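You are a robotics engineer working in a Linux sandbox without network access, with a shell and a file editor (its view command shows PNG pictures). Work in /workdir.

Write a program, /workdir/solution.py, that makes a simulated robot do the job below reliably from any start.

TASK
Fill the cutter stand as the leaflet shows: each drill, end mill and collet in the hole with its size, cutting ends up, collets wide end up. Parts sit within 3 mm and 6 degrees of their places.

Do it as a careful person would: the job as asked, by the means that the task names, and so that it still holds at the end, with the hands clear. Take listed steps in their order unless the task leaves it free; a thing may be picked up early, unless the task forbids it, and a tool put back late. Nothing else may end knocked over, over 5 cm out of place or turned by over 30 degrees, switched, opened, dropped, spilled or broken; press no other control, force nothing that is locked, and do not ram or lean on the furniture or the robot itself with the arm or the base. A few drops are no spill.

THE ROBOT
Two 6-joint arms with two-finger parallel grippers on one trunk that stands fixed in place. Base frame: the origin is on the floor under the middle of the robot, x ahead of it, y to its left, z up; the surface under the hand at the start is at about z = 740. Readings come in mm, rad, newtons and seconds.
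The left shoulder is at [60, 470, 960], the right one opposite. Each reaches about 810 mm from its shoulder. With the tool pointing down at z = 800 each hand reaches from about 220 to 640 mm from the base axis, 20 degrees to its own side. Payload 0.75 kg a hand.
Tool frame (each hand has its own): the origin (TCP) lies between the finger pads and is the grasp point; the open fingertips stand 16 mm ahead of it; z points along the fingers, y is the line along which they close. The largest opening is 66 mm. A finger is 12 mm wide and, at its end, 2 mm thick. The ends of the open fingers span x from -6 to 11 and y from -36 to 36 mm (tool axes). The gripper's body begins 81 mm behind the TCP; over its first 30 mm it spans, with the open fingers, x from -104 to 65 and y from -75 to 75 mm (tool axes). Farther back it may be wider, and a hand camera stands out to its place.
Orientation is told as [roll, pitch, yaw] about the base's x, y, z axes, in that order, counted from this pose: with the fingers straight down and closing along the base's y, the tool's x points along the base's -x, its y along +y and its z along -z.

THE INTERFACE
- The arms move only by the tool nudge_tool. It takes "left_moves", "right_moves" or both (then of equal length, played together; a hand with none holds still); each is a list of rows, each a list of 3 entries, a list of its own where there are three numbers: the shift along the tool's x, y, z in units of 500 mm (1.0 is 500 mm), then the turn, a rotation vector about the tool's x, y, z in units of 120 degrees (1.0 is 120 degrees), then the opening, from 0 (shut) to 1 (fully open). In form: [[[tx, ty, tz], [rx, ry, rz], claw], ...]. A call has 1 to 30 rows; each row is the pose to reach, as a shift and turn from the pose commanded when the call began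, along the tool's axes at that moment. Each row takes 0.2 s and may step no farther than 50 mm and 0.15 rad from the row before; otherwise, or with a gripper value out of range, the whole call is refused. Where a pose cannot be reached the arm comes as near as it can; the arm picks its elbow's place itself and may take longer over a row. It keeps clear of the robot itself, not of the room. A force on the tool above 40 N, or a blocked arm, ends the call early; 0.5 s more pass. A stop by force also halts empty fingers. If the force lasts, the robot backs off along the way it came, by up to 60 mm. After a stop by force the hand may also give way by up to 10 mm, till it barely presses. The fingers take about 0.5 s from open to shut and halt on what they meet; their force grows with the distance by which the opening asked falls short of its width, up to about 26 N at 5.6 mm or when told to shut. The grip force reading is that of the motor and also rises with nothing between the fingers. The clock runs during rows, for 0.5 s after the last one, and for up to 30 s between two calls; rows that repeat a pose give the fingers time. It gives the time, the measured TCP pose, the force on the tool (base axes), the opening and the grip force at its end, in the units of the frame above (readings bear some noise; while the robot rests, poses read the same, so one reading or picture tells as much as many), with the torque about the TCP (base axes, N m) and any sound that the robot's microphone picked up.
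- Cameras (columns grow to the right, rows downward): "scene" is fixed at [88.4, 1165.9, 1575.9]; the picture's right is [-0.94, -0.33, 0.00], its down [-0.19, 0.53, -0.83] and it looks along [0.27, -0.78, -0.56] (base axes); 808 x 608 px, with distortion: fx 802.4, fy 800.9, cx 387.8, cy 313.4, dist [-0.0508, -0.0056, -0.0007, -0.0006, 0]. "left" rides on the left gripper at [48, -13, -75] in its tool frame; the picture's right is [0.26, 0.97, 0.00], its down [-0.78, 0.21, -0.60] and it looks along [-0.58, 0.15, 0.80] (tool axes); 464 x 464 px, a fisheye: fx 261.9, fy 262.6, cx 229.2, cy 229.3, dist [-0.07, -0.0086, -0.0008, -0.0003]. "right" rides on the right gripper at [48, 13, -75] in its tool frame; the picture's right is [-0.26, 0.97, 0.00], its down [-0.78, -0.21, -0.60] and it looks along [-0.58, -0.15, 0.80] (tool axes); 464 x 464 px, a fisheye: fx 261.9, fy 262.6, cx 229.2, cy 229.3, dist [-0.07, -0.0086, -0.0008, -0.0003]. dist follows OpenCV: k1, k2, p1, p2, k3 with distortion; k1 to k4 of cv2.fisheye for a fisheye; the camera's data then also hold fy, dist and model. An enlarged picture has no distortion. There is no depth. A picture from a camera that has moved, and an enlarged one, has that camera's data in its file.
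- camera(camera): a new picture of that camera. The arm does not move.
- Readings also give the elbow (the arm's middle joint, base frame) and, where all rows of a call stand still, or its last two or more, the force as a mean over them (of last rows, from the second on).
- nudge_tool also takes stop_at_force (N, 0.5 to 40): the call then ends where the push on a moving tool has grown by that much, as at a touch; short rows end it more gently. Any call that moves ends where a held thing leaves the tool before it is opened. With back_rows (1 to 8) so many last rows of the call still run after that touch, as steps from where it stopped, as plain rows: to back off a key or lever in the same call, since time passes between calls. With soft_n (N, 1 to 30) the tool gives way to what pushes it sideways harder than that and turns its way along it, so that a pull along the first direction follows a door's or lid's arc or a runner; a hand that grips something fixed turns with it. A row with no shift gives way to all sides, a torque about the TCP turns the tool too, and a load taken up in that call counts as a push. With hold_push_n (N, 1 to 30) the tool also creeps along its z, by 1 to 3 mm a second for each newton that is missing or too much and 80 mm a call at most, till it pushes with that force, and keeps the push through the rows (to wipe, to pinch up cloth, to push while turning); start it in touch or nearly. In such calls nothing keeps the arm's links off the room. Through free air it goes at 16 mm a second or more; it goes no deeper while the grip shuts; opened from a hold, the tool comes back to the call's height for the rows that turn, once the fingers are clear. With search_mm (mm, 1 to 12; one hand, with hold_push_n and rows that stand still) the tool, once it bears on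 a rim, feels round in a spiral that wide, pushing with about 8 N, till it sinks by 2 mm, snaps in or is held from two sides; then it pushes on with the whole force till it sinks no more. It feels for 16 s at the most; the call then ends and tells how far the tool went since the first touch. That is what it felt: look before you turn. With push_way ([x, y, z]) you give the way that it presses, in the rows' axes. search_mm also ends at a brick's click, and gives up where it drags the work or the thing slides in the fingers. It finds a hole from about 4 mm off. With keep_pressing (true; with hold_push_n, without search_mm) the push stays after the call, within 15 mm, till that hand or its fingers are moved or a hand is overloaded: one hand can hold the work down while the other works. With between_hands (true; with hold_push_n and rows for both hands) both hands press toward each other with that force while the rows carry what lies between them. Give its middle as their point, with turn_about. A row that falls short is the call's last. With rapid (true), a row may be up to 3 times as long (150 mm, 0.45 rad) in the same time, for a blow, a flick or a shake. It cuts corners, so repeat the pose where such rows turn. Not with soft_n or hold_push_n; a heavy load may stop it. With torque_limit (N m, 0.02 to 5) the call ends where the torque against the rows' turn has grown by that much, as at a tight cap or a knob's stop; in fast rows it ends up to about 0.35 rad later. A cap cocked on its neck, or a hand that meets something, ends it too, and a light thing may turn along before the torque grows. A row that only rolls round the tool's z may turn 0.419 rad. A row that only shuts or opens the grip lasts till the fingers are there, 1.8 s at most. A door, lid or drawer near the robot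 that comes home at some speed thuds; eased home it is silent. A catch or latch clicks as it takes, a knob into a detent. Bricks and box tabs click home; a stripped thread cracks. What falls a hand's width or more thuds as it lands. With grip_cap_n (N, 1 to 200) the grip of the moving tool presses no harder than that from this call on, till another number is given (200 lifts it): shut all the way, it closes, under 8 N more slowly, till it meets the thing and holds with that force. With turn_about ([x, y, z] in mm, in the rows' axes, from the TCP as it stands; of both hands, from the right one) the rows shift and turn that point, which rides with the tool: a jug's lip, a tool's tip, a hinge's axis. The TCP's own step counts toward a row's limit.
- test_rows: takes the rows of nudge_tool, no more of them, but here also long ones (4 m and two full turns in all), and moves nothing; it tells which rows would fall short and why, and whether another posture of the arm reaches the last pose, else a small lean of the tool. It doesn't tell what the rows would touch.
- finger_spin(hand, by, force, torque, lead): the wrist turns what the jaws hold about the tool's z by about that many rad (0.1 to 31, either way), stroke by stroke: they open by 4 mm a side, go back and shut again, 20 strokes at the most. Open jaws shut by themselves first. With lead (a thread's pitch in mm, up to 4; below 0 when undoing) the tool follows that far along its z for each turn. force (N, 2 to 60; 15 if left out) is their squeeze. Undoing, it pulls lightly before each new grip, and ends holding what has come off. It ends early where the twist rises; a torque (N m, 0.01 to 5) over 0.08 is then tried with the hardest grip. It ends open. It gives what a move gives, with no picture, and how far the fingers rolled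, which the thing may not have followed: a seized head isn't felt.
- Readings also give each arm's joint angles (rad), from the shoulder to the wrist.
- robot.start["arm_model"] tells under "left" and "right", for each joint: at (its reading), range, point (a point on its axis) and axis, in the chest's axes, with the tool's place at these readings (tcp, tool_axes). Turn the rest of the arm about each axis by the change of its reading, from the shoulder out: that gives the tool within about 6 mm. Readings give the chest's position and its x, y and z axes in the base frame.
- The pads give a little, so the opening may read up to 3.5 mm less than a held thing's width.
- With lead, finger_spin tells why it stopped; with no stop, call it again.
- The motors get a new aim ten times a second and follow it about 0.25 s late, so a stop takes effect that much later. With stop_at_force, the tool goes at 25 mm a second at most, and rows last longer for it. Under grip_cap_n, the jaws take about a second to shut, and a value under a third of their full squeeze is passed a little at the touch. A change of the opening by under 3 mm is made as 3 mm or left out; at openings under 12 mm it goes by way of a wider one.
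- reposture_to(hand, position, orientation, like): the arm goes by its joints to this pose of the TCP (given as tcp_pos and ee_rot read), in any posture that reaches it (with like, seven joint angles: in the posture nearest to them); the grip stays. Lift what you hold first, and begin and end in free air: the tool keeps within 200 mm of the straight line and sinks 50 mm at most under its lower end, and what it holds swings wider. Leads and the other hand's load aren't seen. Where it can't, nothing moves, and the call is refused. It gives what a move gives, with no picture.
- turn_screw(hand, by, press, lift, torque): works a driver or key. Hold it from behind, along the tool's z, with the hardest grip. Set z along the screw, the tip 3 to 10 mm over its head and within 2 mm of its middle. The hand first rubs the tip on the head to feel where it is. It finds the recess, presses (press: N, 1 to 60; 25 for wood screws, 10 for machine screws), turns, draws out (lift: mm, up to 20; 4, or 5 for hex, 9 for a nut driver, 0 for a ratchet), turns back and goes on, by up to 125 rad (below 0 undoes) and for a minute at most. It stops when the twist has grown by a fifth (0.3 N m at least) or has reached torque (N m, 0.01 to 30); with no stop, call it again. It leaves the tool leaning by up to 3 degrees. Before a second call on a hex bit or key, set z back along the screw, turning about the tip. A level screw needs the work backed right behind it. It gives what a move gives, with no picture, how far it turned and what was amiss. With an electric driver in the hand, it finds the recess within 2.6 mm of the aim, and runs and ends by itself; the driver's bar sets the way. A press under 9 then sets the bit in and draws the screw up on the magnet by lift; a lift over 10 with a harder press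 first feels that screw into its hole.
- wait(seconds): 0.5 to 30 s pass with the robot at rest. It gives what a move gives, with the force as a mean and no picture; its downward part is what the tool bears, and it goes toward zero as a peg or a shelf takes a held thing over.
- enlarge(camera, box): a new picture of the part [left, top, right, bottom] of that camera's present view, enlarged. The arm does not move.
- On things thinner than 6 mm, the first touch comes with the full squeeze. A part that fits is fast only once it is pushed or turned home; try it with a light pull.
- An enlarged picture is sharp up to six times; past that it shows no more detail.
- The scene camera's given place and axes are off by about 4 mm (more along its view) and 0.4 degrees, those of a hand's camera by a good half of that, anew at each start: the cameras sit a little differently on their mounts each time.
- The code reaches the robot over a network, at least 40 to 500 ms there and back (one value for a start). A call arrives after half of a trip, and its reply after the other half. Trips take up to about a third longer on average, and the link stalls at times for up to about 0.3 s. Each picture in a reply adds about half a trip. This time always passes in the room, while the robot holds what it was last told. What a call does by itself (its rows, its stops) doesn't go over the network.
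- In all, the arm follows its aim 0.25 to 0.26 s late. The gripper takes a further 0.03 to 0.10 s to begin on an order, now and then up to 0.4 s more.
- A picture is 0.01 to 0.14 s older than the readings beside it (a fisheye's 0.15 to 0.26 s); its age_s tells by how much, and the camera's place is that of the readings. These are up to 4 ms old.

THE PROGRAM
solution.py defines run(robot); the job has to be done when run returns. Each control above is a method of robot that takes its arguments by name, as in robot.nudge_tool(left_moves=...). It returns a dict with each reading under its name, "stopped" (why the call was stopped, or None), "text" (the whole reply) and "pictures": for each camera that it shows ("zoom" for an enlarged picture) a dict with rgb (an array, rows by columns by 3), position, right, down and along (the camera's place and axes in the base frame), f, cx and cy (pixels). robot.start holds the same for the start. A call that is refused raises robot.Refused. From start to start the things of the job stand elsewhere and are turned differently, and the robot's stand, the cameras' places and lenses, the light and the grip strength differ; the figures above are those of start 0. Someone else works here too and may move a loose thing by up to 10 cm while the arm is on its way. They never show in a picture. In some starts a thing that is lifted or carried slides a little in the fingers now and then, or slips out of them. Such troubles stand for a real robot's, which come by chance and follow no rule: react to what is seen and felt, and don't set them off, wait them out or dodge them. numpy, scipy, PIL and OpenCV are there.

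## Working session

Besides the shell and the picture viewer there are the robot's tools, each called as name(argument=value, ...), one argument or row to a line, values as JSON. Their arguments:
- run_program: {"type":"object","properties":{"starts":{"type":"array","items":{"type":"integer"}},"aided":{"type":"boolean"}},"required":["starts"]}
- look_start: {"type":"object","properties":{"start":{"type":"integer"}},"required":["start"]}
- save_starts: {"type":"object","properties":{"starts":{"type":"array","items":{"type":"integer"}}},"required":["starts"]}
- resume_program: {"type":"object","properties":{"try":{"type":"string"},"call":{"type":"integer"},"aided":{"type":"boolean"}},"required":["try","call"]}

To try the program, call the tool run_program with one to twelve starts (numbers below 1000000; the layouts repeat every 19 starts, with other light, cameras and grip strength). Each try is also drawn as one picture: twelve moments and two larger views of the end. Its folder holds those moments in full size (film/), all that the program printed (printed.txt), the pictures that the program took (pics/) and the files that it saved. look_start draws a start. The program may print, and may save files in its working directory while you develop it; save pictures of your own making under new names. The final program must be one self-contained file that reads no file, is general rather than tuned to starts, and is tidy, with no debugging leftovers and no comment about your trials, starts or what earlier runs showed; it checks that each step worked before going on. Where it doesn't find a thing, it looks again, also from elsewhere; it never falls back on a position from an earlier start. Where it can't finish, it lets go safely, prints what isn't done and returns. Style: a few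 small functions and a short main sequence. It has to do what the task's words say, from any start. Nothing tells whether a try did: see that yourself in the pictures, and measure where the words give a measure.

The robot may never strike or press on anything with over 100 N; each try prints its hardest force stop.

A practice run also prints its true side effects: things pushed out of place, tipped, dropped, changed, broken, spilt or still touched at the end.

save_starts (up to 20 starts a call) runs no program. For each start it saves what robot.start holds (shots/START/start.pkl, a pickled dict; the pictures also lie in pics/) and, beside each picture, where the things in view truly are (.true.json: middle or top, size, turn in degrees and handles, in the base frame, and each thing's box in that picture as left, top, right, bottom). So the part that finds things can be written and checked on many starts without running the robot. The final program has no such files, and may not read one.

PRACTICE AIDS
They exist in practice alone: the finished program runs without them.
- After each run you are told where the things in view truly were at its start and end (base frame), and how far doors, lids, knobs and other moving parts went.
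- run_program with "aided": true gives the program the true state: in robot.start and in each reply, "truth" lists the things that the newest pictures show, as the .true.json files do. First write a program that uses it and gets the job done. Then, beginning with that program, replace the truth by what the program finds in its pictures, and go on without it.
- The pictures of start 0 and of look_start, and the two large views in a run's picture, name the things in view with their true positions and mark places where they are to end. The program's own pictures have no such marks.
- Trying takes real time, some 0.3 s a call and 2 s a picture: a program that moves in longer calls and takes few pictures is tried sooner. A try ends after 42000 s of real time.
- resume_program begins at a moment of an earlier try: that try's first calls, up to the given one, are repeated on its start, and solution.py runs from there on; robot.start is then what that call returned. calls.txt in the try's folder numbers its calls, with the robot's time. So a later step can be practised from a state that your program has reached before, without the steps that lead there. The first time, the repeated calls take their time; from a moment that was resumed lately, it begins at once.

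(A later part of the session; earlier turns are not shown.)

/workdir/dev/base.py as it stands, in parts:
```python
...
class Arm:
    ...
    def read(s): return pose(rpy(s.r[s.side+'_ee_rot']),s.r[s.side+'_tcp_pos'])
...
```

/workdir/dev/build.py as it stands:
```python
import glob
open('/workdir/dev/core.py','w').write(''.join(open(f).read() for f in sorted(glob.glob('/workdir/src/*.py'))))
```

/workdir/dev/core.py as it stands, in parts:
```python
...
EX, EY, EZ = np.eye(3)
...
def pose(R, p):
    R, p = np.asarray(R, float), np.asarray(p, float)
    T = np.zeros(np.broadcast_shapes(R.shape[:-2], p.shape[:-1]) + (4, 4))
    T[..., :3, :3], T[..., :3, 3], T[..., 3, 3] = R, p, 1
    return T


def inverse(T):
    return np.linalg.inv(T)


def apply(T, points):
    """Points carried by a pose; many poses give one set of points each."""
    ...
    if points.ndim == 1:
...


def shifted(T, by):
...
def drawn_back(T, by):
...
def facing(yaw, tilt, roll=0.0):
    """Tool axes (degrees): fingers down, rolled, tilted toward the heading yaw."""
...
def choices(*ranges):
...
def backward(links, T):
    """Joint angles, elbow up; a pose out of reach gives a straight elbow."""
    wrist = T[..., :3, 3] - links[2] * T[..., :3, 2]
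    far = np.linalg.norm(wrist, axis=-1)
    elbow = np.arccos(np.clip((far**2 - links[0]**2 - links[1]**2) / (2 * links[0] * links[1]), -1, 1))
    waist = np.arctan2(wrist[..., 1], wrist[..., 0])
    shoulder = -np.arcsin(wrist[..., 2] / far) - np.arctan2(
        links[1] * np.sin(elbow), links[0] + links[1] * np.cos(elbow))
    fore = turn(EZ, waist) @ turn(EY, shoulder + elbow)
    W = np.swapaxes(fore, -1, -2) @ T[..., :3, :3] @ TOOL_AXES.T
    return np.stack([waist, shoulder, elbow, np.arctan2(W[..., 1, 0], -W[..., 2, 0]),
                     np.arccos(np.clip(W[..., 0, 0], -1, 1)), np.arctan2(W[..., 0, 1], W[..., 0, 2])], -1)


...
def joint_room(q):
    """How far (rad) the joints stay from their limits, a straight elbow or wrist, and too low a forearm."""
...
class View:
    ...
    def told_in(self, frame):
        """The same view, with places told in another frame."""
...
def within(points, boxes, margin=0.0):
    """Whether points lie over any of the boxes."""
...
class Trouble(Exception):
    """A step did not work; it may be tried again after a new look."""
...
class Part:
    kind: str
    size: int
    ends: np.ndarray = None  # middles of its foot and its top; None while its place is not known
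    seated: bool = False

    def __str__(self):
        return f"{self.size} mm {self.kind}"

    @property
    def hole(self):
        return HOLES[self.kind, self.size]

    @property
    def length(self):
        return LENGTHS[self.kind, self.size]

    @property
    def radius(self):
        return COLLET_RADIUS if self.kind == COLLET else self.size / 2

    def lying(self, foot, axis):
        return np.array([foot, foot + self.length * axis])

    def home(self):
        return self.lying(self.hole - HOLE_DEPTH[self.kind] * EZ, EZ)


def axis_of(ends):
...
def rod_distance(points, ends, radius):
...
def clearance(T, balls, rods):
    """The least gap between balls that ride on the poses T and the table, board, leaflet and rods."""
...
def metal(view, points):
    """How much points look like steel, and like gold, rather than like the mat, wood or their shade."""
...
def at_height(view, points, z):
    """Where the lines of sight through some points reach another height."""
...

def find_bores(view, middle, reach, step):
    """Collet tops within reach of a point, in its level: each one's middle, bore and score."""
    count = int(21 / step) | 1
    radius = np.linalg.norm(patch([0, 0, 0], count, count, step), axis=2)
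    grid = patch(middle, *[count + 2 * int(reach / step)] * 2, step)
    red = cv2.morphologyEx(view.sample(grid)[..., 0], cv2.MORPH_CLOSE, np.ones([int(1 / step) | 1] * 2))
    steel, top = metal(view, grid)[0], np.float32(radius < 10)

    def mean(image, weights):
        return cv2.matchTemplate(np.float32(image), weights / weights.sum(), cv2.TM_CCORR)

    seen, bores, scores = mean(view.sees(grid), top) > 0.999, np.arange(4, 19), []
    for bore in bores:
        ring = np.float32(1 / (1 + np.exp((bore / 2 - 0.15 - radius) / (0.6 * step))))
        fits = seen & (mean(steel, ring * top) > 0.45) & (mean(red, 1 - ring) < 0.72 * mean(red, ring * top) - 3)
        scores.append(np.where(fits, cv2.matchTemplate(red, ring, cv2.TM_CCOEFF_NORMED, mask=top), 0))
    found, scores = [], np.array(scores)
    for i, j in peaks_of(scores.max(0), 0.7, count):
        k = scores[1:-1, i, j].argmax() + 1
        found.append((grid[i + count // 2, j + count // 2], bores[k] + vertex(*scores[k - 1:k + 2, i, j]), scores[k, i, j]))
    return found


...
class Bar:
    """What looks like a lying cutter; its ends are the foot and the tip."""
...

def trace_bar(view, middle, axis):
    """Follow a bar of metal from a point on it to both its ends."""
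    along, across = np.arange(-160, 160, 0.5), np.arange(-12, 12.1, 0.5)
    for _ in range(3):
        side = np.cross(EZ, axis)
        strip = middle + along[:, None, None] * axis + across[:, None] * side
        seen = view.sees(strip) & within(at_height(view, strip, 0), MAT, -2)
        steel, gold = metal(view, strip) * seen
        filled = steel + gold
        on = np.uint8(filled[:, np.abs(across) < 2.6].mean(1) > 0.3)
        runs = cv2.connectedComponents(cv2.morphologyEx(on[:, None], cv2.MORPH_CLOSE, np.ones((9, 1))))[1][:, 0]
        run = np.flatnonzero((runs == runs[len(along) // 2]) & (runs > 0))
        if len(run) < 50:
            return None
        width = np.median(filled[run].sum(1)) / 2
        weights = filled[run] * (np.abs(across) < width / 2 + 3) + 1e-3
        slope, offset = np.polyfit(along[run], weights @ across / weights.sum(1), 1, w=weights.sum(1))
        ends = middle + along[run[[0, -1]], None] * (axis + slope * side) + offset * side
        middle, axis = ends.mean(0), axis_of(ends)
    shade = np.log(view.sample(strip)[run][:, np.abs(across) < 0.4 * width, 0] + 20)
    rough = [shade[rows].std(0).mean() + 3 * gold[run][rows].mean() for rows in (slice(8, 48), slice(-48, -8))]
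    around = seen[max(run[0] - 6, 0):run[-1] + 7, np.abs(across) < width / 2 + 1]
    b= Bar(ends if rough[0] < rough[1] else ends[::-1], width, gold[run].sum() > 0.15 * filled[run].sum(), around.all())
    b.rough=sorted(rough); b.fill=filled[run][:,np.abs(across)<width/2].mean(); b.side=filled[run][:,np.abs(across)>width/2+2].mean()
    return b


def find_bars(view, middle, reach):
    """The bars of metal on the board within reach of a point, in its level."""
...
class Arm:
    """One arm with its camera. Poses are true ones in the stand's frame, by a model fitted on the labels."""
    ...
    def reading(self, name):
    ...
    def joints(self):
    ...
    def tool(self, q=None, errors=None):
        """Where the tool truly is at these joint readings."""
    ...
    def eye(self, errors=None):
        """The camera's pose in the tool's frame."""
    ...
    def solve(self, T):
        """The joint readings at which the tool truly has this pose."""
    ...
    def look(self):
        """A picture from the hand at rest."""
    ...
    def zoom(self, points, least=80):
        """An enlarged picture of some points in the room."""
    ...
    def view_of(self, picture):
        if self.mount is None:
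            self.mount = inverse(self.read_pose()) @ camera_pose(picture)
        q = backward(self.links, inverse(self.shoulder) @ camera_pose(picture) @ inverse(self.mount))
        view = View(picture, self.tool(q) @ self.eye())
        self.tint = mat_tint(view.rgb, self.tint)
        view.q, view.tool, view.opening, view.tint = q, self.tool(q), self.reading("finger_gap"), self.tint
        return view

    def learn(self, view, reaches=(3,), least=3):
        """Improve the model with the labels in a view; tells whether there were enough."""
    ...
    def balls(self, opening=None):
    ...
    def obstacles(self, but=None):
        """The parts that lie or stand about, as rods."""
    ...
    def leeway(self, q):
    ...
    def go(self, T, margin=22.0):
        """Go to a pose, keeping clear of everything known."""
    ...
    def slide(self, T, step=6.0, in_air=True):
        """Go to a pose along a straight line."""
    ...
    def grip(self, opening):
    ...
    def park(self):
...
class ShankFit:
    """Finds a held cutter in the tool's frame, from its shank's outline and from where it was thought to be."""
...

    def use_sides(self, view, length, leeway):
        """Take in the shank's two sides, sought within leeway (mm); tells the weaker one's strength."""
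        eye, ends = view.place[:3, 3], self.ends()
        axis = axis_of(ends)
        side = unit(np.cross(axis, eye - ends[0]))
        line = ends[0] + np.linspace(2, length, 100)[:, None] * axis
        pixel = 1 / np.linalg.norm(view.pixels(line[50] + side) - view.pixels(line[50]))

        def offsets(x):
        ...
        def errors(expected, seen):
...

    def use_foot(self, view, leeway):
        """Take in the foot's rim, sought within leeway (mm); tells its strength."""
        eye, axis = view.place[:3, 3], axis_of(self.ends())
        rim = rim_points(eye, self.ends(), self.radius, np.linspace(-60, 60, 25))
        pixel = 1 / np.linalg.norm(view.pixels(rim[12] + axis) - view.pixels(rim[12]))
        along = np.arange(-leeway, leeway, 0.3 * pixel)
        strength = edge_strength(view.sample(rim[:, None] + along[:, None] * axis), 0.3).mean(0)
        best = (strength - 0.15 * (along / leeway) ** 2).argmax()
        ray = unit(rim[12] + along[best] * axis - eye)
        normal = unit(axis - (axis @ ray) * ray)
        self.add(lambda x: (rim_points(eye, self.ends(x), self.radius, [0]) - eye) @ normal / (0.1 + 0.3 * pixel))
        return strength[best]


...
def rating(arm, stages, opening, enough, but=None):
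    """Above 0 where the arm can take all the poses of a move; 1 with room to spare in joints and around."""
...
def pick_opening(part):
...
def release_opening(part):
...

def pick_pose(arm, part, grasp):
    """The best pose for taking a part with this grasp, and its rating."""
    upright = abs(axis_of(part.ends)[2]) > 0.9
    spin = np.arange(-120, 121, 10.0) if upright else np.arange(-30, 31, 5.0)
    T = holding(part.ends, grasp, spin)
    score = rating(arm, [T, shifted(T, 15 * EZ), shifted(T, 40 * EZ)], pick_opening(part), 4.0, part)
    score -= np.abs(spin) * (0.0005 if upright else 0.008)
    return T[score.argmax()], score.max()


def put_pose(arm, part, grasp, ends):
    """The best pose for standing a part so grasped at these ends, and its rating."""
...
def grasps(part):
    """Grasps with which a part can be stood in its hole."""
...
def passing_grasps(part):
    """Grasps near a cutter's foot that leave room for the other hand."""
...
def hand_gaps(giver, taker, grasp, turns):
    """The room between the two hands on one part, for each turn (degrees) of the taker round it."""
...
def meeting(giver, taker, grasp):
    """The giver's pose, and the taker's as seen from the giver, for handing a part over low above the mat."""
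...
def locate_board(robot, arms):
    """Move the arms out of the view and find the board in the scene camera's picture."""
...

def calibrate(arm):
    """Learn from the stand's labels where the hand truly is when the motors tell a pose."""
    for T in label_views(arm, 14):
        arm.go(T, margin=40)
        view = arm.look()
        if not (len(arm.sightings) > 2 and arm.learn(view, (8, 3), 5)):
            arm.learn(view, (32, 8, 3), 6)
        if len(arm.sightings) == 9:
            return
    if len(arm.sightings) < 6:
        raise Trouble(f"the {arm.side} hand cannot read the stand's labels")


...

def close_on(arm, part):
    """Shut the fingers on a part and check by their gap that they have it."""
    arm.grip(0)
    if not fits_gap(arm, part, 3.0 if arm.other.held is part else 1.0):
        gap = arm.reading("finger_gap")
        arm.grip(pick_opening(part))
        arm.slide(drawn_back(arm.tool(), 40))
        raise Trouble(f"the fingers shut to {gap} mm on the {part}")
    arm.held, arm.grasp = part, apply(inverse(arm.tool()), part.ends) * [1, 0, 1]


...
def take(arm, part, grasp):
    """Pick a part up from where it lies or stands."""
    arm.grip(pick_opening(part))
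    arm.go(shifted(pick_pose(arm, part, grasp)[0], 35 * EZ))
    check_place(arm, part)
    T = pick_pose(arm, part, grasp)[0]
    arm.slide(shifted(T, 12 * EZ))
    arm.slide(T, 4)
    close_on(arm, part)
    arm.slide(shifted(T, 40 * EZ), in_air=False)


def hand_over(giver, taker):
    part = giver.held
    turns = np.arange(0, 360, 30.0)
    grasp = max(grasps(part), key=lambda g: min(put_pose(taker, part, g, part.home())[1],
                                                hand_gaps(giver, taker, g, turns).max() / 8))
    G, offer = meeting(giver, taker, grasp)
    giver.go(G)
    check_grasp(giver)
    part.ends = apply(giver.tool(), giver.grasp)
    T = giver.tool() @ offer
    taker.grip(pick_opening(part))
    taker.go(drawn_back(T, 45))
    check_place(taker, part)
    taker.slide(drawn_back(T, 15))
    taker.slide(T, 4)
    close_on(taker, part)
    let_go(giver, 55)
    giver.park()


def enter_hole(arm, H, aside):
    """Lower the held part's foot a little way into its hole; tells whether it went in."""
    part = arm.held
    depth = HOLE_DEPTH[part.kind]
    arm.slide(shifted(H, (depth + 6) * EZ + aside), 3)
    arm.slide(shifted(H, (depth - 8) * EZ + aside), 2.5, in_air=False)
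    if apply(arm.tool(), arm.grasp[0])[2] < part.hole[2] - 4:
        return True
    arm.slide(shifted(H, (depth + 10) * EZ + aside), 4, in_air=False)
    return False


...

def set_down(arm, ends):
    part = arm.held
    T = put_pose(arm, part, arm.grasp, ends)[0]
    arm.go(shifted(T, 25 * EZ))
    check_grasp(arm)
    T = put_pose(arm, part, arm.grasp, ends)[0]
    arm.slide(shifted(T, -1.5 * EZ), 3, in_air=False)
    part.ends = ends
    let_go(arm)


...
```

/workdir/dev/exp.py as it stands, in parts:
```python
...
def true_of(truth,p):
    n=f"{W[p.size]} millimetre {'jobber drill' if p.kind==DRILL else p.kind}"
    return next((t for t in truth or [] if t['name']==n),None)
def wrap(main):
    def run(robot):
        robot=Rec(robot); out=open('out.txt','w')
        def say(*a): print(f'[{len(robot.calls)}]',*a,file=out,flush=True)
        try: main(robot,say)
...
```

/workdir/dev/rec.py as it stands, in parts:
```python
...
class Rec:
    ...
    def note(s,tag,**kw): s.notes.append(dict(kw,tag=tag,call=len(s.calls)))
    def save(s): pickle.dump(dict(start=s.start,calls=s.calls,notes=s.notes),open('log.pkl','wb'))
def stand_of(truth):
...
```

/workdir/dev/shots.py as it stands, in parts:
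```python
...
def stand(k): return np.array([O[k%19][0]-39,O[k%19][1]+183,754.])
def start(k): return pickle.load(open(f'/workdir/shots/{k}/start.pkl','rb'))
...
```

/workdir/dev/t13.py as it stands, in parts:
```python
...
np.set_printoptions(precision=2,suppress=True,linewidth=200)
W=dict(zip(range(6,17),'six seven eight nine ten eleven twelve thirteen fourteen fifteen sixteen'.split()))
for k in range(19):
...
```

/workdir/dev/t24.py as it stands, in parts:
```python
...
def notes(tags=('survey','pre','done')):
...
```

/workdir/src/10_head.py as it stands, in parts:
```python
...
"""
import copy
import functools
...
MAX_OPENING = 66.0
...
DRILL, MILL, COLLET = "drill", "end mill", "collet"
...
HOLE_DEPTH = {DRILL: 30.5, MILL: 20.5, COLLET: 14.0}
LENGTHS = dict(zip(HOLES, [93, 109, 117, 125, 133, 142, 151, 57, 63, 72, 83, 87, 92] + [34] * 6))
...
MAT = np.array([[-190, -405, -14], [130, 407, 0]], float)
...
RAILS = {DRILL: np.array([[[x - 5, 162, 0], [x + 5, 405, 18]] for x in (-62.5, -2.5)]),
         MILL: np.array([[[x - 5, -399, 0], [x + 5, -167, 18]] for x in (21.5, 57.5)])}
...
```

```bash
cd /workdir; cat > src/56_survey.py <<'E'


# ---------------------------------------------------------------- looking for the parts

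# Places to look at: the drills' rack, then the whole mat
SPOTS = np.array([[-40, 230], [-40, 335]] + [[x, y] for y in (-320, -200, -70, 100, 300) for x in (50, -110)], float)


def view_pose(arm, spot):
    """The best pose for looking down on a spot of the mat, and its rating."""
    yaw, tilt, far = choices(np.arange(-60, 61, 20), np.arange(0, 51, 10), [230, 280])
    R = facing(yaw, tilt)
    T = pose(R, np.append(spot, 18) - far[:, None] * (R @ [-0.05, 0, 1]) - R @ arm.eye()[:3, 3])
    room = np.minimum(joint_room(arm.solve(T)) / 0.15, clearance(T, arm.balls(), arm.obstacles()) / 30 - 1)
    score = np.minimum(room, 1) - tilt / 100 - np.abs(yaw) / 300 + far / 500
    return T[score.argmax()], score.max()


def box_round(ends, margin):
    return (ends[:, None] + margin * np.vstack([np.eye(3), -np.eye(3)])).reshape(-1, 3)


def explained(view, point, parts):
    """Whether what shows at a point is one of these parts."""
    sight = np.linspace(view.place[:3, 3], at_height(view, point, 0), 150)
    return any(rod_distance(sight, p.ends, p.radius).min() < 2 for p in parts if p.ends is not None)


def identify_collet(arm, top):
    """Tell from a close picture which collet has its top here, and note its place."""
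    found = find_bores(arm.zoom(box_round(top[None], 17), 40), top, 5, 0.35)
    for top, bore, score in found[:1]:
        part = min((p for p in arm.parts if p.kind == COLLET), key=lambda p: abs(p.size - bore))
        part.ends, part.seated = part.lying(top - part.length * EZ, EZ), False
        return part


def resting_ends(view, ends, size):
    """The ends of a cutter of this size that is seen at these ends: in a rack's grooves, or on the mat."""
    line = np.linspace(*ends, 60)
    racked = any(all(within(line, rail).any() for rail in rails) for rails in RAILS.values())
    return at_height(view, ends, 11.8 + 0.707 * size if racked else size / 2)


def identify_cutter(arm, bar):
    """Tell from a close picture, by its colour, length and width, which cutter a bar is, and note its place."""
    view = arm.zoom(box_round(bar.ends, 16))
    bar = trace_bar(view, bar.ends.mean(0), axis_of(bar.ends))
    if bar is None or not bar.whole:
        return None

    def misfit(part):
        length = np.linalg.norm(np.diff(resting_ends(view, bar.ends, part.size), axis=0))
        return np.hypot((length + 1 - part.length) / 2, (bar.width + 1 - part.size) / 1.5)

    part = min((p for p in arm.parts if p.kind == (MILL if bar.gold else DRILL)), key=misfit)
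    if misfit(part) < 3:
        ends = resting_ends(view, bar.ends, part.size)
        part.ends, part.seated = part.lying(ends[0], axis_of(ends)), False
        return part


def look_at(arms, spot, known):
    """Look down on a spot and note the loose parts there; those that are in the set `known` are passed over."""
    arm = max(arms, key=lambda a: view_pose(a, spot)[1])
    arm.other.park()
    arm.grip(MAX_OPENING)
    arm.go(view_pose(arm, spot)[0], margin=30)
    view = arm.look()
    arm.learn(view, least=4)
    for top, _, _ in find_bores(view, np.append(spot, LENGTHS[COLLET, 6]), 150, 0.8):
        if not explained(view, top, known):
            known |= {identify_collet(arm, top)} - {None}
    for bar in find_bars(view, np.append(spot, 18), 170):
        if bar.whole and np.linalg.norm(np.diff(bar.ends, axis=0)) > 48 and not explained(view, bar.ends.mean(0), known):
            known |= {identify_cutter(arm, bar)} - {None}


def search(arms, wanted, spots):
    """Look at one spot after the other till all the wanted parts are found."""
    known = {p for p in arms[0].parts if p.seated}
    for spot in spots:
        if all(p.ends is not None for p in wanted):
            return
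        try:
            look_at(arms, spot, known)
        except Trouble as trouble:
            print(f"Could not look at a part of the mat: {trouble}")


def find_again(arms, part):
    """Look for a part where it was last known, and from there outward."""
    spots = np.vstack([SPOTS, SPOTS + [25, 50], np.clip(part.last_seen, *MAT[:, :2])])
    search(arms, [part], spots[np.argsort(np.linalg.norm(spots - part.last_seen, axis=1))])
    if part.ends is None:
        raise Trouble(f"the {part} is not to be found")
E
cat > src/58_checks.py <<'E'


# ---------------------------------------------------------------- checks

def fits_gap(arm, part, slack=2.5):
    return abs(arm.reading("finger_gap") + 1.2 - 2 * part.radius) < (3.0 if part.kind == COLLET else slack)


def check_place(arm, part, T):
    """From above the pose T for taking a part, see that it is still there, and just where."""
    view = arm.look()
    if part.kind == COLLET:
        found = find_bores(view, part.ends[1], 12, 0.5)
        if found and identify_collet(arm, found[0][0]) is part:
            return
    else:
        fit = ShankFit(part, apply(inverse(T), part.ends), [2, 0.02, 0.7, 0.01, 2])
        if fit.use_sides(view.told_in(T), 25, 5) > 0.45 and fit.use_foot(view.told_in(T), 7) > 0.55:
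            part.ends = apply(T, fit.ends())
            return
    part.lose()
    raise Trouble(f"the {part} is not where it was")


def check_held(arm):
    if not fits_gap(arm, arm.held):
        raise Trouble(f"the {arm.held} has left the fingers")


def check_grasp(arm, swivel=0.03):
    """See that the part is still held, and measure how a cutter lies in the fingers."""
    part, view = arm.held, arm.look()
    check_held(arm)
    arm.learn(view, least=2)
    if part.kind == COLLET:
        return
    fit = ShankFit(part, arm.grasp, [1.2, 0.015, 1.3, swivel, 1.5])
    length = min(30, fit.reach - 9)
    fit.use_sides(view.told_in(view.tool), length, 4.5)
    fit.use_foot(view.told_in(view.tool), 12)
    shank = fit.ends()[0] + np.outer([0, 30], axis_of(fit.ends()))
    view = arm.zoom(box_round(apply(arm.tool(), shank), part.radius + 4))
    fit.cues = []
    if min(fit.use_sides(view.told_in(view.tool), length, 1.5), fit.use_foot(view.told_in(view.tool), 2.5)) > 0.48:
        arm.grasp = fit.ends()


def is_seated(arm, part):
    """Whether the hand's camera shows a part standing in its hole."""
    view, home = arm.look(), part.home()
    if part.kind == COLLET:
        return bool(find_bores(arm.zoom(box_round(home[1:], 17), 40), home[1], 4, 0.35))
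    if part.kind == MILL:
        flutes = np.linspace(home[1] - 13 * EZ, home[1] - 3 * EZ, 10)[:, None] + np.outer(np.linspace(-2, 2, 9), EY)
        return metal(view, flutes)[1].mean() > 0.4
    fit = ShankFit(part, apply(inverse(view.tool), [part.hole, home[1]]), [0.8, 0.015, 0.8, 0.015, 0.1])
    return fit.use_sides(view.told_in(view.tool), 40, 2.5) > 0.64
E
cat > src/60_steps.py <<'E'


# ---------------------------------------------------------------- handling a part

# Where to aim beside a hole's middle, try after try: along the fingers and across them
ASIDES = [(0, 0), (0, 0), (1.3, 0), (-1.3, 0), (0, 1.2), (0, -1.2), (2.5, 0), (-2.5, 0)]


def close_on(arm, part):
    """Shut the fingers on a part and check by their gap that they have it."""
    arm.grip(0)
    if not fits_gap(arm, part, 3.0 if arm.other.held is part else 1.2):
        gap = arm.reading("finger_gap")
        arm.grip(pick_opening(part))
        arm.slide(drawn_back(arm.tool(), 45))
        if arm.other.held is not part:
            part.lose()
        raise Trouble(f"the fingers shut to {gap} mm on the {part}")
    arm.held, arm.grasp = part, apply(inverse(arm.tool()), part.ends) * [1, 0, 1]


def let_go(arm, back=35):
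    """Open the fingers and draw them off the part."""
    part, arm.held = arm.held, None
    arm.grip(release_opening(part))
    arm.slide(drawn_back(arm.tool(), back))


def take(arm, part, grasp):
    """Pick a part up from where it lies or stands."""
    arm.other.park()
    arm.grip(pick_opening(part))
    T = pick_pose(arm, part, grasp)[0]
    arm.go(shifted(T, 35 * EZ))
    check_place(arm, part, T)
    T, score = pick_pose(arm, part, grasp)
    if score < -0.1:
        raise Trouble(f"there is no room to take the {part}")
    arm.slide(shifted(T, 12 * EZ))
    arm.slide(T, 4)
    close_on(arm, part)
    part.taken_from = part.ends
    arm.slide(shifted(T, 40 * EZ), in_air=False)
    check_held(arm)


def hand_over(giver, taker):
    """Pass a cutter from one hand to the other."""
    part = giver.held
    turns = np.arange(0, 360, 30.0)
    grasp = max(grasps(part), key=lambda g: min(put_pose(taker, part, g, part.home())[1],
                                                hand_gaps(giver, taker, g, turns).max() / 8))
    G, offer = meeting(giver, taker, grasp)
    giver.go(G)
    check_grasp(giver)
    T = giver.tool() @ offer
    taker.grip(pick_opening(part))
    taker.go(drawn_back(T, 45))
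    check_held(giver)
    taker.slide(drawn_back(T, 15))
    taker.slide(T, 4)
    part.ends = apply(giver.tool(), giver.grasp)
    close_on(taker, part)
    let_go(giver, 55)
    check_held(taker)
    giver.park()


def enter_hole(arm, H):
    """Lower the held part's foot a little way into its hole; tells whether it went in."""
    part = arm.held
    depth = HOLE_DEPTH[part.kind]
    arm.slide(shifted(H, (depth + 6) * EZ), 3)
    arm.slide(shifted(H, (depth - 8) * EZ), 2.5, in_air=False)
    check_held(arm)
    if apply(arm.tool(), arm.grasp[0])[2] < part.hole[2] - 4:
        return True
    arm.slide(shifted(H, (depth + 12) * EZ), 4, in_air=False)
    return False


def reachable_put(arm, ends):
    T, score = put_pose(arm, arm.held, arm.grasp, ends)
    if score < -0.1:
        raise Trouble(f"the {arm.held} cannot be stood up as it is held")
    return T


def insert(arm):
    """Stand the held part in its hole."""
    part = arm.held
    arm.other.park()
    arm.go(shifted(reachable_put(arm, part.home()), (HOLE_DEPTH[part.kind] + 12) * EZ))
    for attempt, (along, across) in enumerate(ASIDES):
        check_grasp(arm, 0.05 if attempt else 0.03)
        H = reachable_put(arm, part.home())
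        aside = (along * np.cross(H[:3, 1], EZ) + across * H[:3, 1]) * (2 if part.kind == COLLET else 1)
        if enter_hole(arm, shifted(H, aside)):
            break
    else:
        raise Trouble(f"the {part} does not go into its hole")
    arm.slide(shifted(H, 3 * EZ), 4, in_air=False)
    part.ends = part.home()
    let_go(arm)
    part.seated = is_seated(arm, part)
    if not part.seated:
        arm.slide(shifted(arm.tool(), 20 * EZ))
        part.seated = is_seated(arm, part)
    if not part.seated:
        part.lose()
        raise Trouble(f"the {part} does not stand in its hole")


def set_down(arm, ends):
    """Stand or lay the held part down at these ends."""
    part = arm.held
    T = pick_pose(arm, Part(part.kind, part.size, ends), arm.grasp, part)[0]
    arm.go(shifted(T, 25 * EZ))
    check_held(arm)
    arm.slide(shifted(T, -1.0 * EZ), 3, in_air=False)
    part.ends = ends
    let_go(arm)


def relay_spot(giver, part):
    """Where on the bare mat a hand can best stand its collet, so that it can be brought home from there."""
    def worth(ends):
        moved = Part(part.kind, part.size, ends)
        room = min([rod_distance(ends.mean(0), *rod) for rod in giver.obstacles(part)] + [99])
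        onward = best_way([giver, giver.other], moved, grasps(part), part)[0]
        return min(pick_pose(giver, moved, giver.grasp, part)[1], room / 45, onward)

    spots = [part.lying(np.array([x, y, 0.0]), EZ) for x in (-120, -150) for y in range(-150, 121, 45)]
    return max(spots, key=worth)


def best_way(arms, part, options, but):
    """The best rating, arm and grasp for bringing a part home with one hand."""
    ways = [(min(pick_pose(arm, part, g, but)[1], put_pose(arm, but, g, part.home())[1]), arm, g)
            for arm in arms for g in options]
    return max(ways, key=lambda way: way[0])


def best_pick(arms, part):
    """The best rating, arm and grasp for picking a part up to pass it on."""
    options = grasps(part) if part.kind == COLLET else passing_grasps(part)
    return max(((pick_pose(arm, part, g)[1], arm, g) for arm in arms for g in options), key=lambda way: way[0])


def fetch(arms, part):
    """Pick a part up: with the hand that can bring it home, else with one that can pass it on."""
    direct = best_way(arms, part, grasps(part), part)
    if direct[0] < 0.3:
        givers = [arm for arm in arms if part.kind == COLLET
                  or max(put_pose(arm.other, part, g, part.home())[1] for g in grasps(part)) > 0]
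        passing = best_pick(givers, part) if givers else direct
        if passing[0] > max(direct[0], 0):
            take(passing[1], part, passing[2])
            return
    if direct[0] < 0:
        raise Trouble(f"no hand can take the {part}")
    take(direct[1], part, direct[2])


def next_step(arms, part):
    """Do what brings a part nearer to its hole."""
    arm = next((a for a in arms if a.held is part), None)
    if arm is None:
        (find_again if part.ends is None else fetch)(arms, part)
    elif put_pose(arm, part, arm.grasp, part.home())[1] > 0.1:
        insert(arm)
    elif part.kind == COLLET:
        set_down(arm, relay_spot(arm, part))
    else:
        hand_over(arm, arm.other)


def recover(arms):
    """After a step has failed: note what has left the fingers, and lift the hands clear."""
    for arm in arms:
        arm.reply = arm.robot.wait(seconds=0.5)
        if arm.held and not fits_gap(arm, arm.held, 3.0):
            part, arm.held = arm.held, None
            if arm.other.held is not part:
                part.ends = apply(arm.tool(), arm.grasp)
                part.lose()
    for arm in sorted(arms, key=lambda a: a.held is not None):
        if arm.leeway(arm.joints()) < 8:
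            arm.slide(shifted(arm.tool(), 35 * EZ) if arm.held else drawn_back(arm.tool(), 40), in_air=False)


def place(arms, part):
    """Bring a part into its hole, going on after troubles; gives up with the part put down."""
    troubles = 0
    for _ in range(24):
        try:
            if part.seated or troubles > 5:
                break
            next_step(arms, part)
        except Trouble as trouble:
            print(f"Trouble: {trouble}")
            troubles += 1
            with contextlib.suppress(Trouble):
                recover(arms)
    for arm in arms:
        if arm.held:
            set_down(arm, part.taken_from)


def clear_behind_stand(arms, collets):
    """Bring those collets to the front that the cutters would shut in, once they stand."""
    for part in collets:
        if part.ends is not None and part.ends[0, 0] > 0 and abs(part.ends[0, 1]) < 175:
            _, arm, grasp = best_pick(arms, part)
            take(arm, part, grasp)
            set_down(arm, relay_spot(arm, part))
E
cat > src/70_main.py <<'E'


# ---------------------------------------------------------------- the job

ORDER = ([(DRILL, size) for size in (9, 8, 7, 6, 12, 11, 10)] + [(MILL, size) for size in range(16, 5, -2)]
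         + [(COLLET, size) for size in range(6, 17, 2)])


def fill_stand(robot, arms, parts):
    locate_board(robot, arms)
    for arm in arms:
        calibrate(arm)
        arm.park()
    search(arms, parts, SPOTS)
    clear_behind_stand(arms, [p for p in parts if p.kind == COLLET])
    for part in parts:
        place(arms, part)


def run(robot):
    parts = [Part(*name) for name in ORDER]
    left, right = arms = [Arm(robot, side, parts) for side in ("left", "right")]
    left.other, right.other = right, left
    try:
        fill_stand(robot, arms, parts)
    except (Trouble, robot.Refused) as trouble:
        print(f"Giving up: {trouble}")
    for arm in arms:
        with contextlib.suppress(Trouble, robot.Refused):
            arm.park()
    missing = [str(part) for part in parts if not part.seated]
    print(f"Not in the stand: {', '.join(missing)}" if missing else "All parts stand in their holes.")
E
python3 - <<'E'
def sub(f,a,b,n=1):
    s=open(f).read(); assert a in s,(f,a); open(f,'w').write(s.replace(a,b) if n==0 else s.replace(a,b,n))
sub('src/10_head.py','import copy','import contextlib\nimport copy')
sub('src/35_room.py','''    seated: bool = False
''','''    seated: bool = False
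    taken_from: np.ndarray = None
    last_seen: tuple = (0, 0)
''')
sub('src/35_room.py','''    def home(self):''','''    def lose(self):
        self.last_seen, self.ends, self.seated = self.ends.mean(0)[:2], None, False

    def home(self):''')
sub('src/50_plan.py','def pick_pose(arm, part, grasp):','def pick_pose(arm, part, grasp, but=None):')
sub('src/50_plan.py','pick_opening(part), 4.0, part)','pick_opening(part), 4.0, but or part)')
sub('src/36_finding.py','''    b= Bar(ends if rough[0] < rough[1] else ends[::-1], width, gold[run].sum() > 0.15 * filled[run].sum(), around.all())
    b.rough=sorted(rough); b.fill=filled[run][:,np.abs(across)<width/2].mean(); b.side=filled[run][:,np.abs(across)>width/2+2].mean()
    return b
''','''    return Bar(ends if rough[0] < rough[1] else ends[::-1], width, gold[run].sum() > 0.15 * filled[run].sum(), around.all())
''')
E
cat > dev/spy.py <<'E'
"""Development only: runs core with logging of its steps."""
import sys; sys.path.insert(0,'/workdir/dev')
import core, traceback, time, pickle
from core import *
from rec import *
np.set_printoptions(precision=1,suppress=True,linewidth=200)
W=dict(zip(range(6,17),'six seven eight nine ten eleven twelve thirteen fourteen fifteen sixteen'.split()))
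def true_of(truth,p):
    n=f"{W[p.size]} millimetre {'jobber drill' if p.kind==DRILL else p.kind}"
    return next((t for t in truth or [] if t['name']==n),None)
def spy(main=None):
  def run(robot):
    import importlib; importlib.reload(core); C=core
    robot=Rec(robot); out=open('out.txt','w'); t0=time.time()
    def say(*a): print(f'[{len(robot.calls)}]',*a,file=out,flush=True)
    def pr(*a): say('PRINT',*a); print(*a)
    C.print=pr
    S=stand_of(robot.start['truth'])+[.6,0,0] if 'truth' in robot.start and robot.start['truth'] else None
    def err(p,ends):
        for c in robot.calls[::-1][:3]:
            t=true_of(c[2].get('truth'),p)
            if t and S is not None: return 'err',np.array(t['centre'])-S-ends.mean(0),'dtilt %.0f'%(t['tilt']-np.degrees(np.arccos(np.clip(axis_of(ends)[2],-1,1))))
        return ()
    def hook(obj,name,after=None,before=None):
        f=getattr(obj,name)
        def g(*a,**k):
            if before: before(*a,**k)
            r=f(*a,**k)
            if after: after(r,*a,**k)
            return r
        setattr(obj,name,g)
    st={'ctx':None,'fit':[]}
    def viewed(v,arm,pic):
        robot.note('view',side=arm.side,ctx=st['ctx'],lens=pic,place=v.place,tool=v.tool,opening=v.opening,tint=v.tint,held=arm.held and (arm.held.kind,arm.held.size),grasp=arm.grasp,
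                   parts={(p.kind,p.size):(p.ends,p.seated) for p in arm.parts},S=S); st['v']=v
    hook(C.Arm,'view_of',viewed)
    def learnt(r,arm,v,*a,**k):
        n=robot.notes[-1]
        if n['tag']=='view' and n['lens'] is v.lens: n['place'],n['tool']=v.place,v.tool
    hook(C.Arm,'learn',learnt)
    for name in ('calibrate','look_at','check_place','check_grasp','is_seated'):
        hook(C,name,before=lambda *a,name=name,**k: st.update(ctx=(name,*[(x.kind,x.size) for x in a if isinstance(x,C.Part)]),fit=[]))
    hook(C.ShankFit,'use_sides',lambda r,*a: st['fit'].append(round(float(r),2))); hook(C.ShankFit,'use_foot',lambda r,*a: st['fit'].append(round(float(r),2)))
    hook(C,'trace_bar',lambda r,*a: st.update(bar=r)); hook(C,'find_bores',lambda r,*a: st.update(bores=r))
    hook(C,'calibrate',lambda r,arm: say('cal',arm.side,len(arm.sightings),arm.errors[18:21]))
    hook(C,'look_at',before=lambda arms,spot,known: say('look',spot))
    hook(C,'identify_collet',lambda p,arm,top: say('  collet',p,top[:2],[(round(b,1),round(float(s),2)) for _,b,s in st['bores']],*(err(p,p.ends) if p else ())))
    def cut(p,arm,bar):
        b=st['bar']; say('  cutter',p,bar.ends[:,:2].ravel(),b and b.whole,*(('dL %.1f dw %.1f'%(np.linalg.norm(np.diff(C.resting_ends(st['v'],b.ends,p.size),axis=0))-p.length,b.width-p.size),*err(p,p.ends)) if p else ()))
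    hook(C,'identify_cutter',cut)
    hook(C,'take',before=lambda arm,p,g: say('take',arm.side[0],p,p.ends.ravel()))
    hook(C,'check_place',lambda r,arm,p,T: say('  pre',st['fit'],*err(p,p.ends)))
    hook(C,'close_on',lambda r,arm,p: say('  gap',arm.side[0],arm.reading('finger_gap')))
    hook(C,'check_grasp',before=lambda arm,*a: st.update(g=arm.grasp),after=lambda r,arm,*a: say('  held',arm.side[0],st['fit'],'foot moved',arm.grasp[0]-st['g'][0],'gap',arm.reading('finger_gap'),*err(arm.held,apply(arm.tool(),arm.grasp))))
    hook(C,'enter_hole',lambda r,arm,H: say('  enter',r,apply(arm.tool(),arm.grasp[0])-arm.held.hole if r else ''))
    hook(C,'is_seated',lambda r,arm,p: say('  seated',p,r,st['fit'],*err(p,p.home())))
    hook(C,'hand_over',before=lambda *a: say('  hand over')); hook(C,'set_down',before=lambda arm,e: say('  set down',e[0]))
    def sent(*a,**k):
        t=robot.calls[-1][2]['text']
        for line in t.split('\n'):
            if any(w in line for w in ('heard','leant','stopped in','out of reach')): say('  !!',line[:200])
    f=C.Arm.send
    def send(self,*a,**k):
        try: f(self,*a,**k)
        finally: sent()
    C.Arm.send=send
    try: (main or (lambda C,r,say: C.run(r)))(C,robot,say)
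    except Exception: say(traceback.format_exc()); print('CRASH',traceback.format_exc()[-400:])
    finally: say('real time %.0f'%(time.time()-t0)); robot.save()
  return run
E
python3 dev/build.py; cat > solution.py <<'E'
import sys; sys.path.insert(0,'/workdir/dev')
from spy import spy
run=spy()
E
python3 -c "
import sys; sys.path.insert(0,'dev'); import spy"
```

```text
(no output)
```

run_program(
  starts=[0,4],
  aided=true,
)

```text
start 0: the program ran to its end; ended at 11 s after 3 calls; force stops 0; side effects: none; picture: runs/014_start0/film.png
truly, at the start (base frame, mm): six millimetre collet middle [366.0, -21.0, 771.0], turned -143.0 degrees; eight millimetre collet middle [634.0, -175.0, 771.0], turned -105.0 degrees; ten millimetre collet middle [380.0, -80.0, 771.0], turned -90.0 degrees; twelve millimetre collet middle [388.0, -257.0, 771.0], turned -177.0 degrees; fourteen millimetre collet middle [487.0, -93.0, 771.0], turned 131.0 degrees; sixteen millimetre collet middle [380.0, -145.0, 771.0], turned -90.0 degrees; six millimetre end mill middle [548.0, -93.0, 770.0], turned -90.0 degrees; eight millimetre end mill middle [548.0, -253.0, 772.0], turned -90.0 degrees; ten millimetre end mill middle [548.0, -173.0, 773.0], turned -90.0 degrees; twelve millimetre end mill middle [548.0, -53.0, 774.0], turned -90.0 degrees; fourteen millimetre end mill middle [548.0, -213.0, 776.0], turned -90.0 degrees; sixteen millimetre end mill middle [548.0, -133.0, 777.0], turned -90.0 degrees; six millimetre jobber drill middle [464.0, 483.0, 770.0], turned -90.0 degrees; seven millimetre jobber drill middle [469.0, 343.0, 771.0], turned -90.0 degrees; eight millimetre jobber drill middle [472.0, 413.0, 772.0], turned -90.0 degrees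; nine millimetre jobber drill middle [474.0, 518.0, 772.0], turned -90.0 degrees
truly, at the end (base frame, mm): six millimetre collet middle [366.0, -21.0, 771.0], turned -143.0 degrees; ten millimetre collet middle [380.0, -80.0, 771.0], turned -90.0 degrees; twelve millimetre collet middle [388.0, -257.0, 771.0], turned -177.0 degrees; fourteen millimetre collet middle [487.0, -93.0, 771.0], turned 131.0 degrees; sixteen millimetre collet middle [380.0, -145.0, 771.0], turned -90.0 degrees; six millimetre end mill middle [548.0, -93.0, 770.0], turned -90.0 degrees; eight millimetre end mill middle [548.0, -253.0, 772.0], turned -90.0 degrees; ten millimetre end mill middle [548.0, -173.0, 773.0], turned -90.0 degrees; twelve millimetre end mill middle [548.0, -53.0, 774.0], turned -90.0 degrees; fourteen millimetre end mill middle [548.0, -213.0, 776.0], turned -90.0 degrees; sixteen millimetre end mill middle [548.0, -133.0, 777.0], turned -90.0 degrees; six millimetre jobber drill middle [464.0, 483.0, 770.0], turned -90.0 degrees; seven millimetre jobber drill middle [469.0, 343.0, 771.0], turned -90.0 degrees; eight millimetre jobber drill middle [472.0, 413.0, 772.0], turned -90.0 degrees; nine millimetre jobber drill middle [474.0, 518.0, 772.0], turned -90.0 degrees; ten millimetre jobber drill middle [476.0, 308.0, 773.0], turned -90.0 degrees
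Giving up: the right arm cannot take that way
Not in the stand: 9 mm drill, 8 mm drill, 7 mm drill, 6 mm drill, 12 mm drill, 11 mm drill, 10 mm drill, 16 mm end mill, 14 mm end mill, 12 mm end mill, 10 mm end mill, 8 mm end mill, 6 mm end mill, 6 mm collet, 8 mm collet, 10 mm collet, 12 mm collet, 14 mm collet, 16 mm collet

start 4: the program ran to its end; ended at 264 s after 130 calls; force stops 0; side effects: new collet is still touched; picture: runs/014_start4/film.png
truly, at the start (base frame, mm): six millimetre collet middle [316.0, -305.0, 771.0], turned 84.0 degrees; eight millimetre collet middle [269.0, -305.0, 771.0], turned -154.0 degrees; ten millimetre collet middle [516.0, 1.0, 771.0], turned -129.0 degrees; twelve millimetre collet middle [373.0, -290.0, 771.0], turned 144.0 degrees; fourteen millimetre collet middle [277.0, -56.0, 771.0], turned 151.0 degrees; sixteen millimetre collet middle [280.0, -195.0, 771.0], turned -90.0 degrees; six millimetre end mill middle [448.0, -143.0, 770.0], turned -90.0 degrees; eight millimetre end mill middle [448.0, -303.0, 772.0], turned -90.0 degrees; ten millimetre end mill middle [448.0, -223.0, 773.0], turned -90.0 degrees; twelve millimetre end mill middle [448.0, -103.0, 774.0], turned -90.0 degrees; fourteen millimetre end mill middle [448.0, -263.0, 776.0], turned -90.0 degrees; sixteen millimetre end mill middle [448.0, -183.0, 777.0], turned -90.0 degrees; six millimetre jobber drill middle [364.0, 433.0, 770.0], turned -90.0 degrees; seven millimetre jobber drill middle [369.0, 293.0, 771.0], turned -90.0 degrees; eight millimetre jobber drill middle [372.0, 363.0, 772.0], turned -90.0 degrees; nine millimetre jobber drill middle [374.0, 468.0, 772.0], turned -90.0 degrees
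truly, at the end (base frame, mm): six millimetre collet middle [316.0, -305.0, 771.0], turned 84.0 degrees; eight millimetre collet middle [269.0, -305.0, 771.0], turned -154.0 degrees; ten millimetre collet middle [314.0, -473.0, 1023.0], turned -134.0 degrees; twelve millimetre collet middle [373.0, -290.0, 771.0], turned 144.0 degrees; fourteen millimetre collet middle [277.0, -56.0, 771.0], turned 151.0 degrees; sixteen millimetre collet middle [280.0, -195.0, 771.0], turned -90.0 degrees; six millimetre end mill middle [448.0, -143.0, 770.0], turned -90.0 degrees; eight millimetre end mill middle [448.0, -303.0, 772.0], turned -90.0 degrees; ten millimetre end mill middle [448.0, -223.0, 773.0], turned -90.0 degrees; twelve millimetre end mill middle [448.0, -103.0, 774.0], turned -90.0 degrees; fourteen millimetre end mill middle [448.0, -263.0, 776.0], turned -90.0 degrees; sixteen millimetre end mill middle [448.0, -183.0, 777.0], turned -90.0 degrees; six millimetre jobber drill middle [364.0, 433.0, 770.0], turned -90.0 degrees; seven millimetre jobber drill middle [369.0, 293.0, 771.0], turned -90.0 degrees; eight millimetre jobber drill middle [372.0, 363.0, 772.0], turned -90.0 degrees; nine millimetre jobber drill middle [374.0, 468.0, 772.0], turned -90.0 degrees
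Giving up: the right arm finds no free way
Not in the stand: 9 mm drill, 8 mm drill, 7 mm drill, 6 mm drill, 12 mm drill, 11 mm drill, 10 mm drill, 16 mm end mill, 14 mm end mill, 12 mm end mill, 10 mm end mill, 8 mm end mill, 6 mm end mill, 6 mm collet, 8 mm collet, 10 mm collet, 12 mm collet, 14 mm collet, 16 mm collet
```

```bash
cd /workdir; cat runs/014_start4/out.txt; cat dev/t13.py | head -30
```

```text
[35] cal left 9 [2.  2.7 0.7]
[68] cal right 9 [-0.1 -0.8  4.6]
[69] look [-40. 230.]
[75]   cutter 12 mm drill [-105.   319.5   47.   319.7] True dL -0.2 dw -0.9
[76]   cutter 8 mm drill [-97.2 283.4  18.3 283.3] True dL -1.3 dw -0.9 err [ 0.5 -1.2  0.5] dtilt 0
[77]   cutter 11 mm drill [-101.5  248.4   37.5  249.2] True dL -1.8 dw -1.5
[78]   cutter 7 mm drill [-93.5 213.1  10.  213.6] True dL -1.5 dw -1.1 err [ 0.1 -0.7  0.3] dtilt 0
[79]   cutter 10 mm drill [-100.7  177.6   31.7  178.6] True dL -1.4 dw -1.1
[80]   cutter 6 mm drill [-91.7 352.6   1.3 352.6] True dL -1.4 dw -0.7 err [-0.1 -1.4 -0. ] dtilt 0
[81]   cutter None [-97.  388.7  22.5 389. ] False
[81] look [-40. 335.]
[87]   cutter 9 mm drill [-97.5 388.3  23.  389.2] True dL -2.1 dw -0.8 err [ 0.1 -1.4 -0.2] dtilt 0
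[87] look [  50. -320.]
[93]   collet 12 mm collet [ -35.6 -370.4] [(np.float64(12.5), 0.97)] err [-1.4  0.   0. ] dtilt 0
[94]   collet None [  35.6 -388.8] []
[95]   cutter 8 mm end mill [   7.  -383.6   68.  -383.2] True dL -0.9 dw -0.5 err [-1.3  0.1  0.5] dtilt 0
[96]   cutter 10 mm end mill [   1.9 -303.9   73.9 -303.5] True dL 0.3 dw -1.5 err [-0.6  0.2  0.1] dtilt 0
[97]   cutter 14 mm end mill [  -6.5 -344.4   82.5 -344.5] True dL 0.8 dw -1.3 err [-0.1  0.4  0.3] dtilt 0
[98]   cutter 16 mm end mill [  -9.9 -261.9   85.  -264.1] True dL 1.3 dw -1.6 err [ 0.3  0.2 -0.1] dtilt 0
[99]   cutter 12 mm end mill [  -4.4 -181.    79.1 -185. ] True dL -0.2 dw -0.1 err [ 0.4  0.4 -0.3] dtilt 0
[100]   cutter 6 mm end mill [  10.  -224.    66.5 -225.4] True dL -0.1 dw -0.4 err [-0.7  0.3 -0. ] dtilt 0
[100] look [-110. -320.]
[106]   collet 16 mm collet [-129.2 -275.2] [(np.float64(16.7), 0.98)] err [-0.8  0.2  0. ] dtilt 0
[107]   collet 6 mm collet [ -93.2 -384.8] [(np.float64(6.8), 0.97)] err [-0.8 -0.6  0. ] dtilt 0
[108]   collet 8 mm collet [-140.4 -384.8] [(np.float64(8.7), 0.98)] err [-1.3 -0.2  0. ] dtilt 0
[108] look [  50. -200.]
[114]   collet 10 mm collet [106.  -79.2] [(np.float64(10.5), 0.97)] err [-0.3 -0.2  0. ] dtilt 0
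[114] look [-110. -200.]
[119]   collet 14 mm collet [-132.4 -136.8] [(np.float64(14.6), 0.97)] err [-0.6  0.5  0. ] dtilt 0
[119] take r 10 mm collet [106.7 -78.8   0.  106.7 -78.8  34. ]
[124]   collet 10 mm collet [106.2 -78.8] [(np.float64(10.4), 0.97)] err [-0.2 -0.5  0. ] dtilt 0
[124]   pre [] err [-0.2 -0.5  0. ] dtilt 0
[127]   gap r 24.8
[128]   set down [-120.  -15.    0.]
[128] PRINT Giving up: the right arm finds no free way
[130] PRINT Not in the stand: 9 mm drill, 8 mm drill, 7 mm drill, 6 mm drill, 12 mm drill, 11 mm drill, 10 mm drill, 16 mm end mill, 14 mm end mill, 12 mm end mill, 10 mm end mill, 8 mm end mill, 6 mm end mill, 6 mm collet, 8 mm collet, 10 mm collet, 12 mm collet, 14 mm collet, 16 mm collet
[130] real time 205
from shots import *
import time
np.set_printoptions(precision=2,suppress=True,linewidth=200)
W=dict(zip(range(6,17),'six seven eight nine ten eleven twelve thirteen fourteen fifteen sixteen'.split()))
for k in range(19):
    L,R=AR=arms(k); P=L.P; T=truth(k); S=stand(k); row=[]
    for d in range(6,17,2):
        t=T.get(W[d]+' millimetre collet')
        if t: P[COLLET,d].ends=P[COLLET,d].lying((np.array(t['centre'])-S)*[1,1,0],EZ)
    for key in [(DRILL,d) for d in (9,8,7,6,12,11,10)]+[(MILL,d) for d in range(16,5,-2)]+[(COLLET,d) for d in range(6,17,2)]:
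        p=P[key]
        if p.ends is None: row.append('?'); continue
        o=[(min(pick_pose(a,p,g)[1],put_pose(a,p,g,p.home())[1]),a.side[0]) for a in AR for g in grasps(p)]; s,a=max(o)
        if s<.3:
            ps=grasps(p) if p.kind==COLLET else passing_grasps(p)
            pk=[max(pick_pose(a,p,g)[1] for g in ps) for a in AR]; pt=[max(put_pose(a,p,g,p.home())[1] for g in grasps(p)) for a in AR]
            row.append('[%.1f %.1f>%.1f %.1f]'%(*np.maximum(pk,-1),*np.maximum(pt,-1)))
        else: row.append(a+'%.1f'%s)
        p.ends=p.home()
    print(k,S[:2],' '.join(row[:7]),'|',' '.join(row[7:13]),'|',' '.join(row[13:]),flush=True)
```

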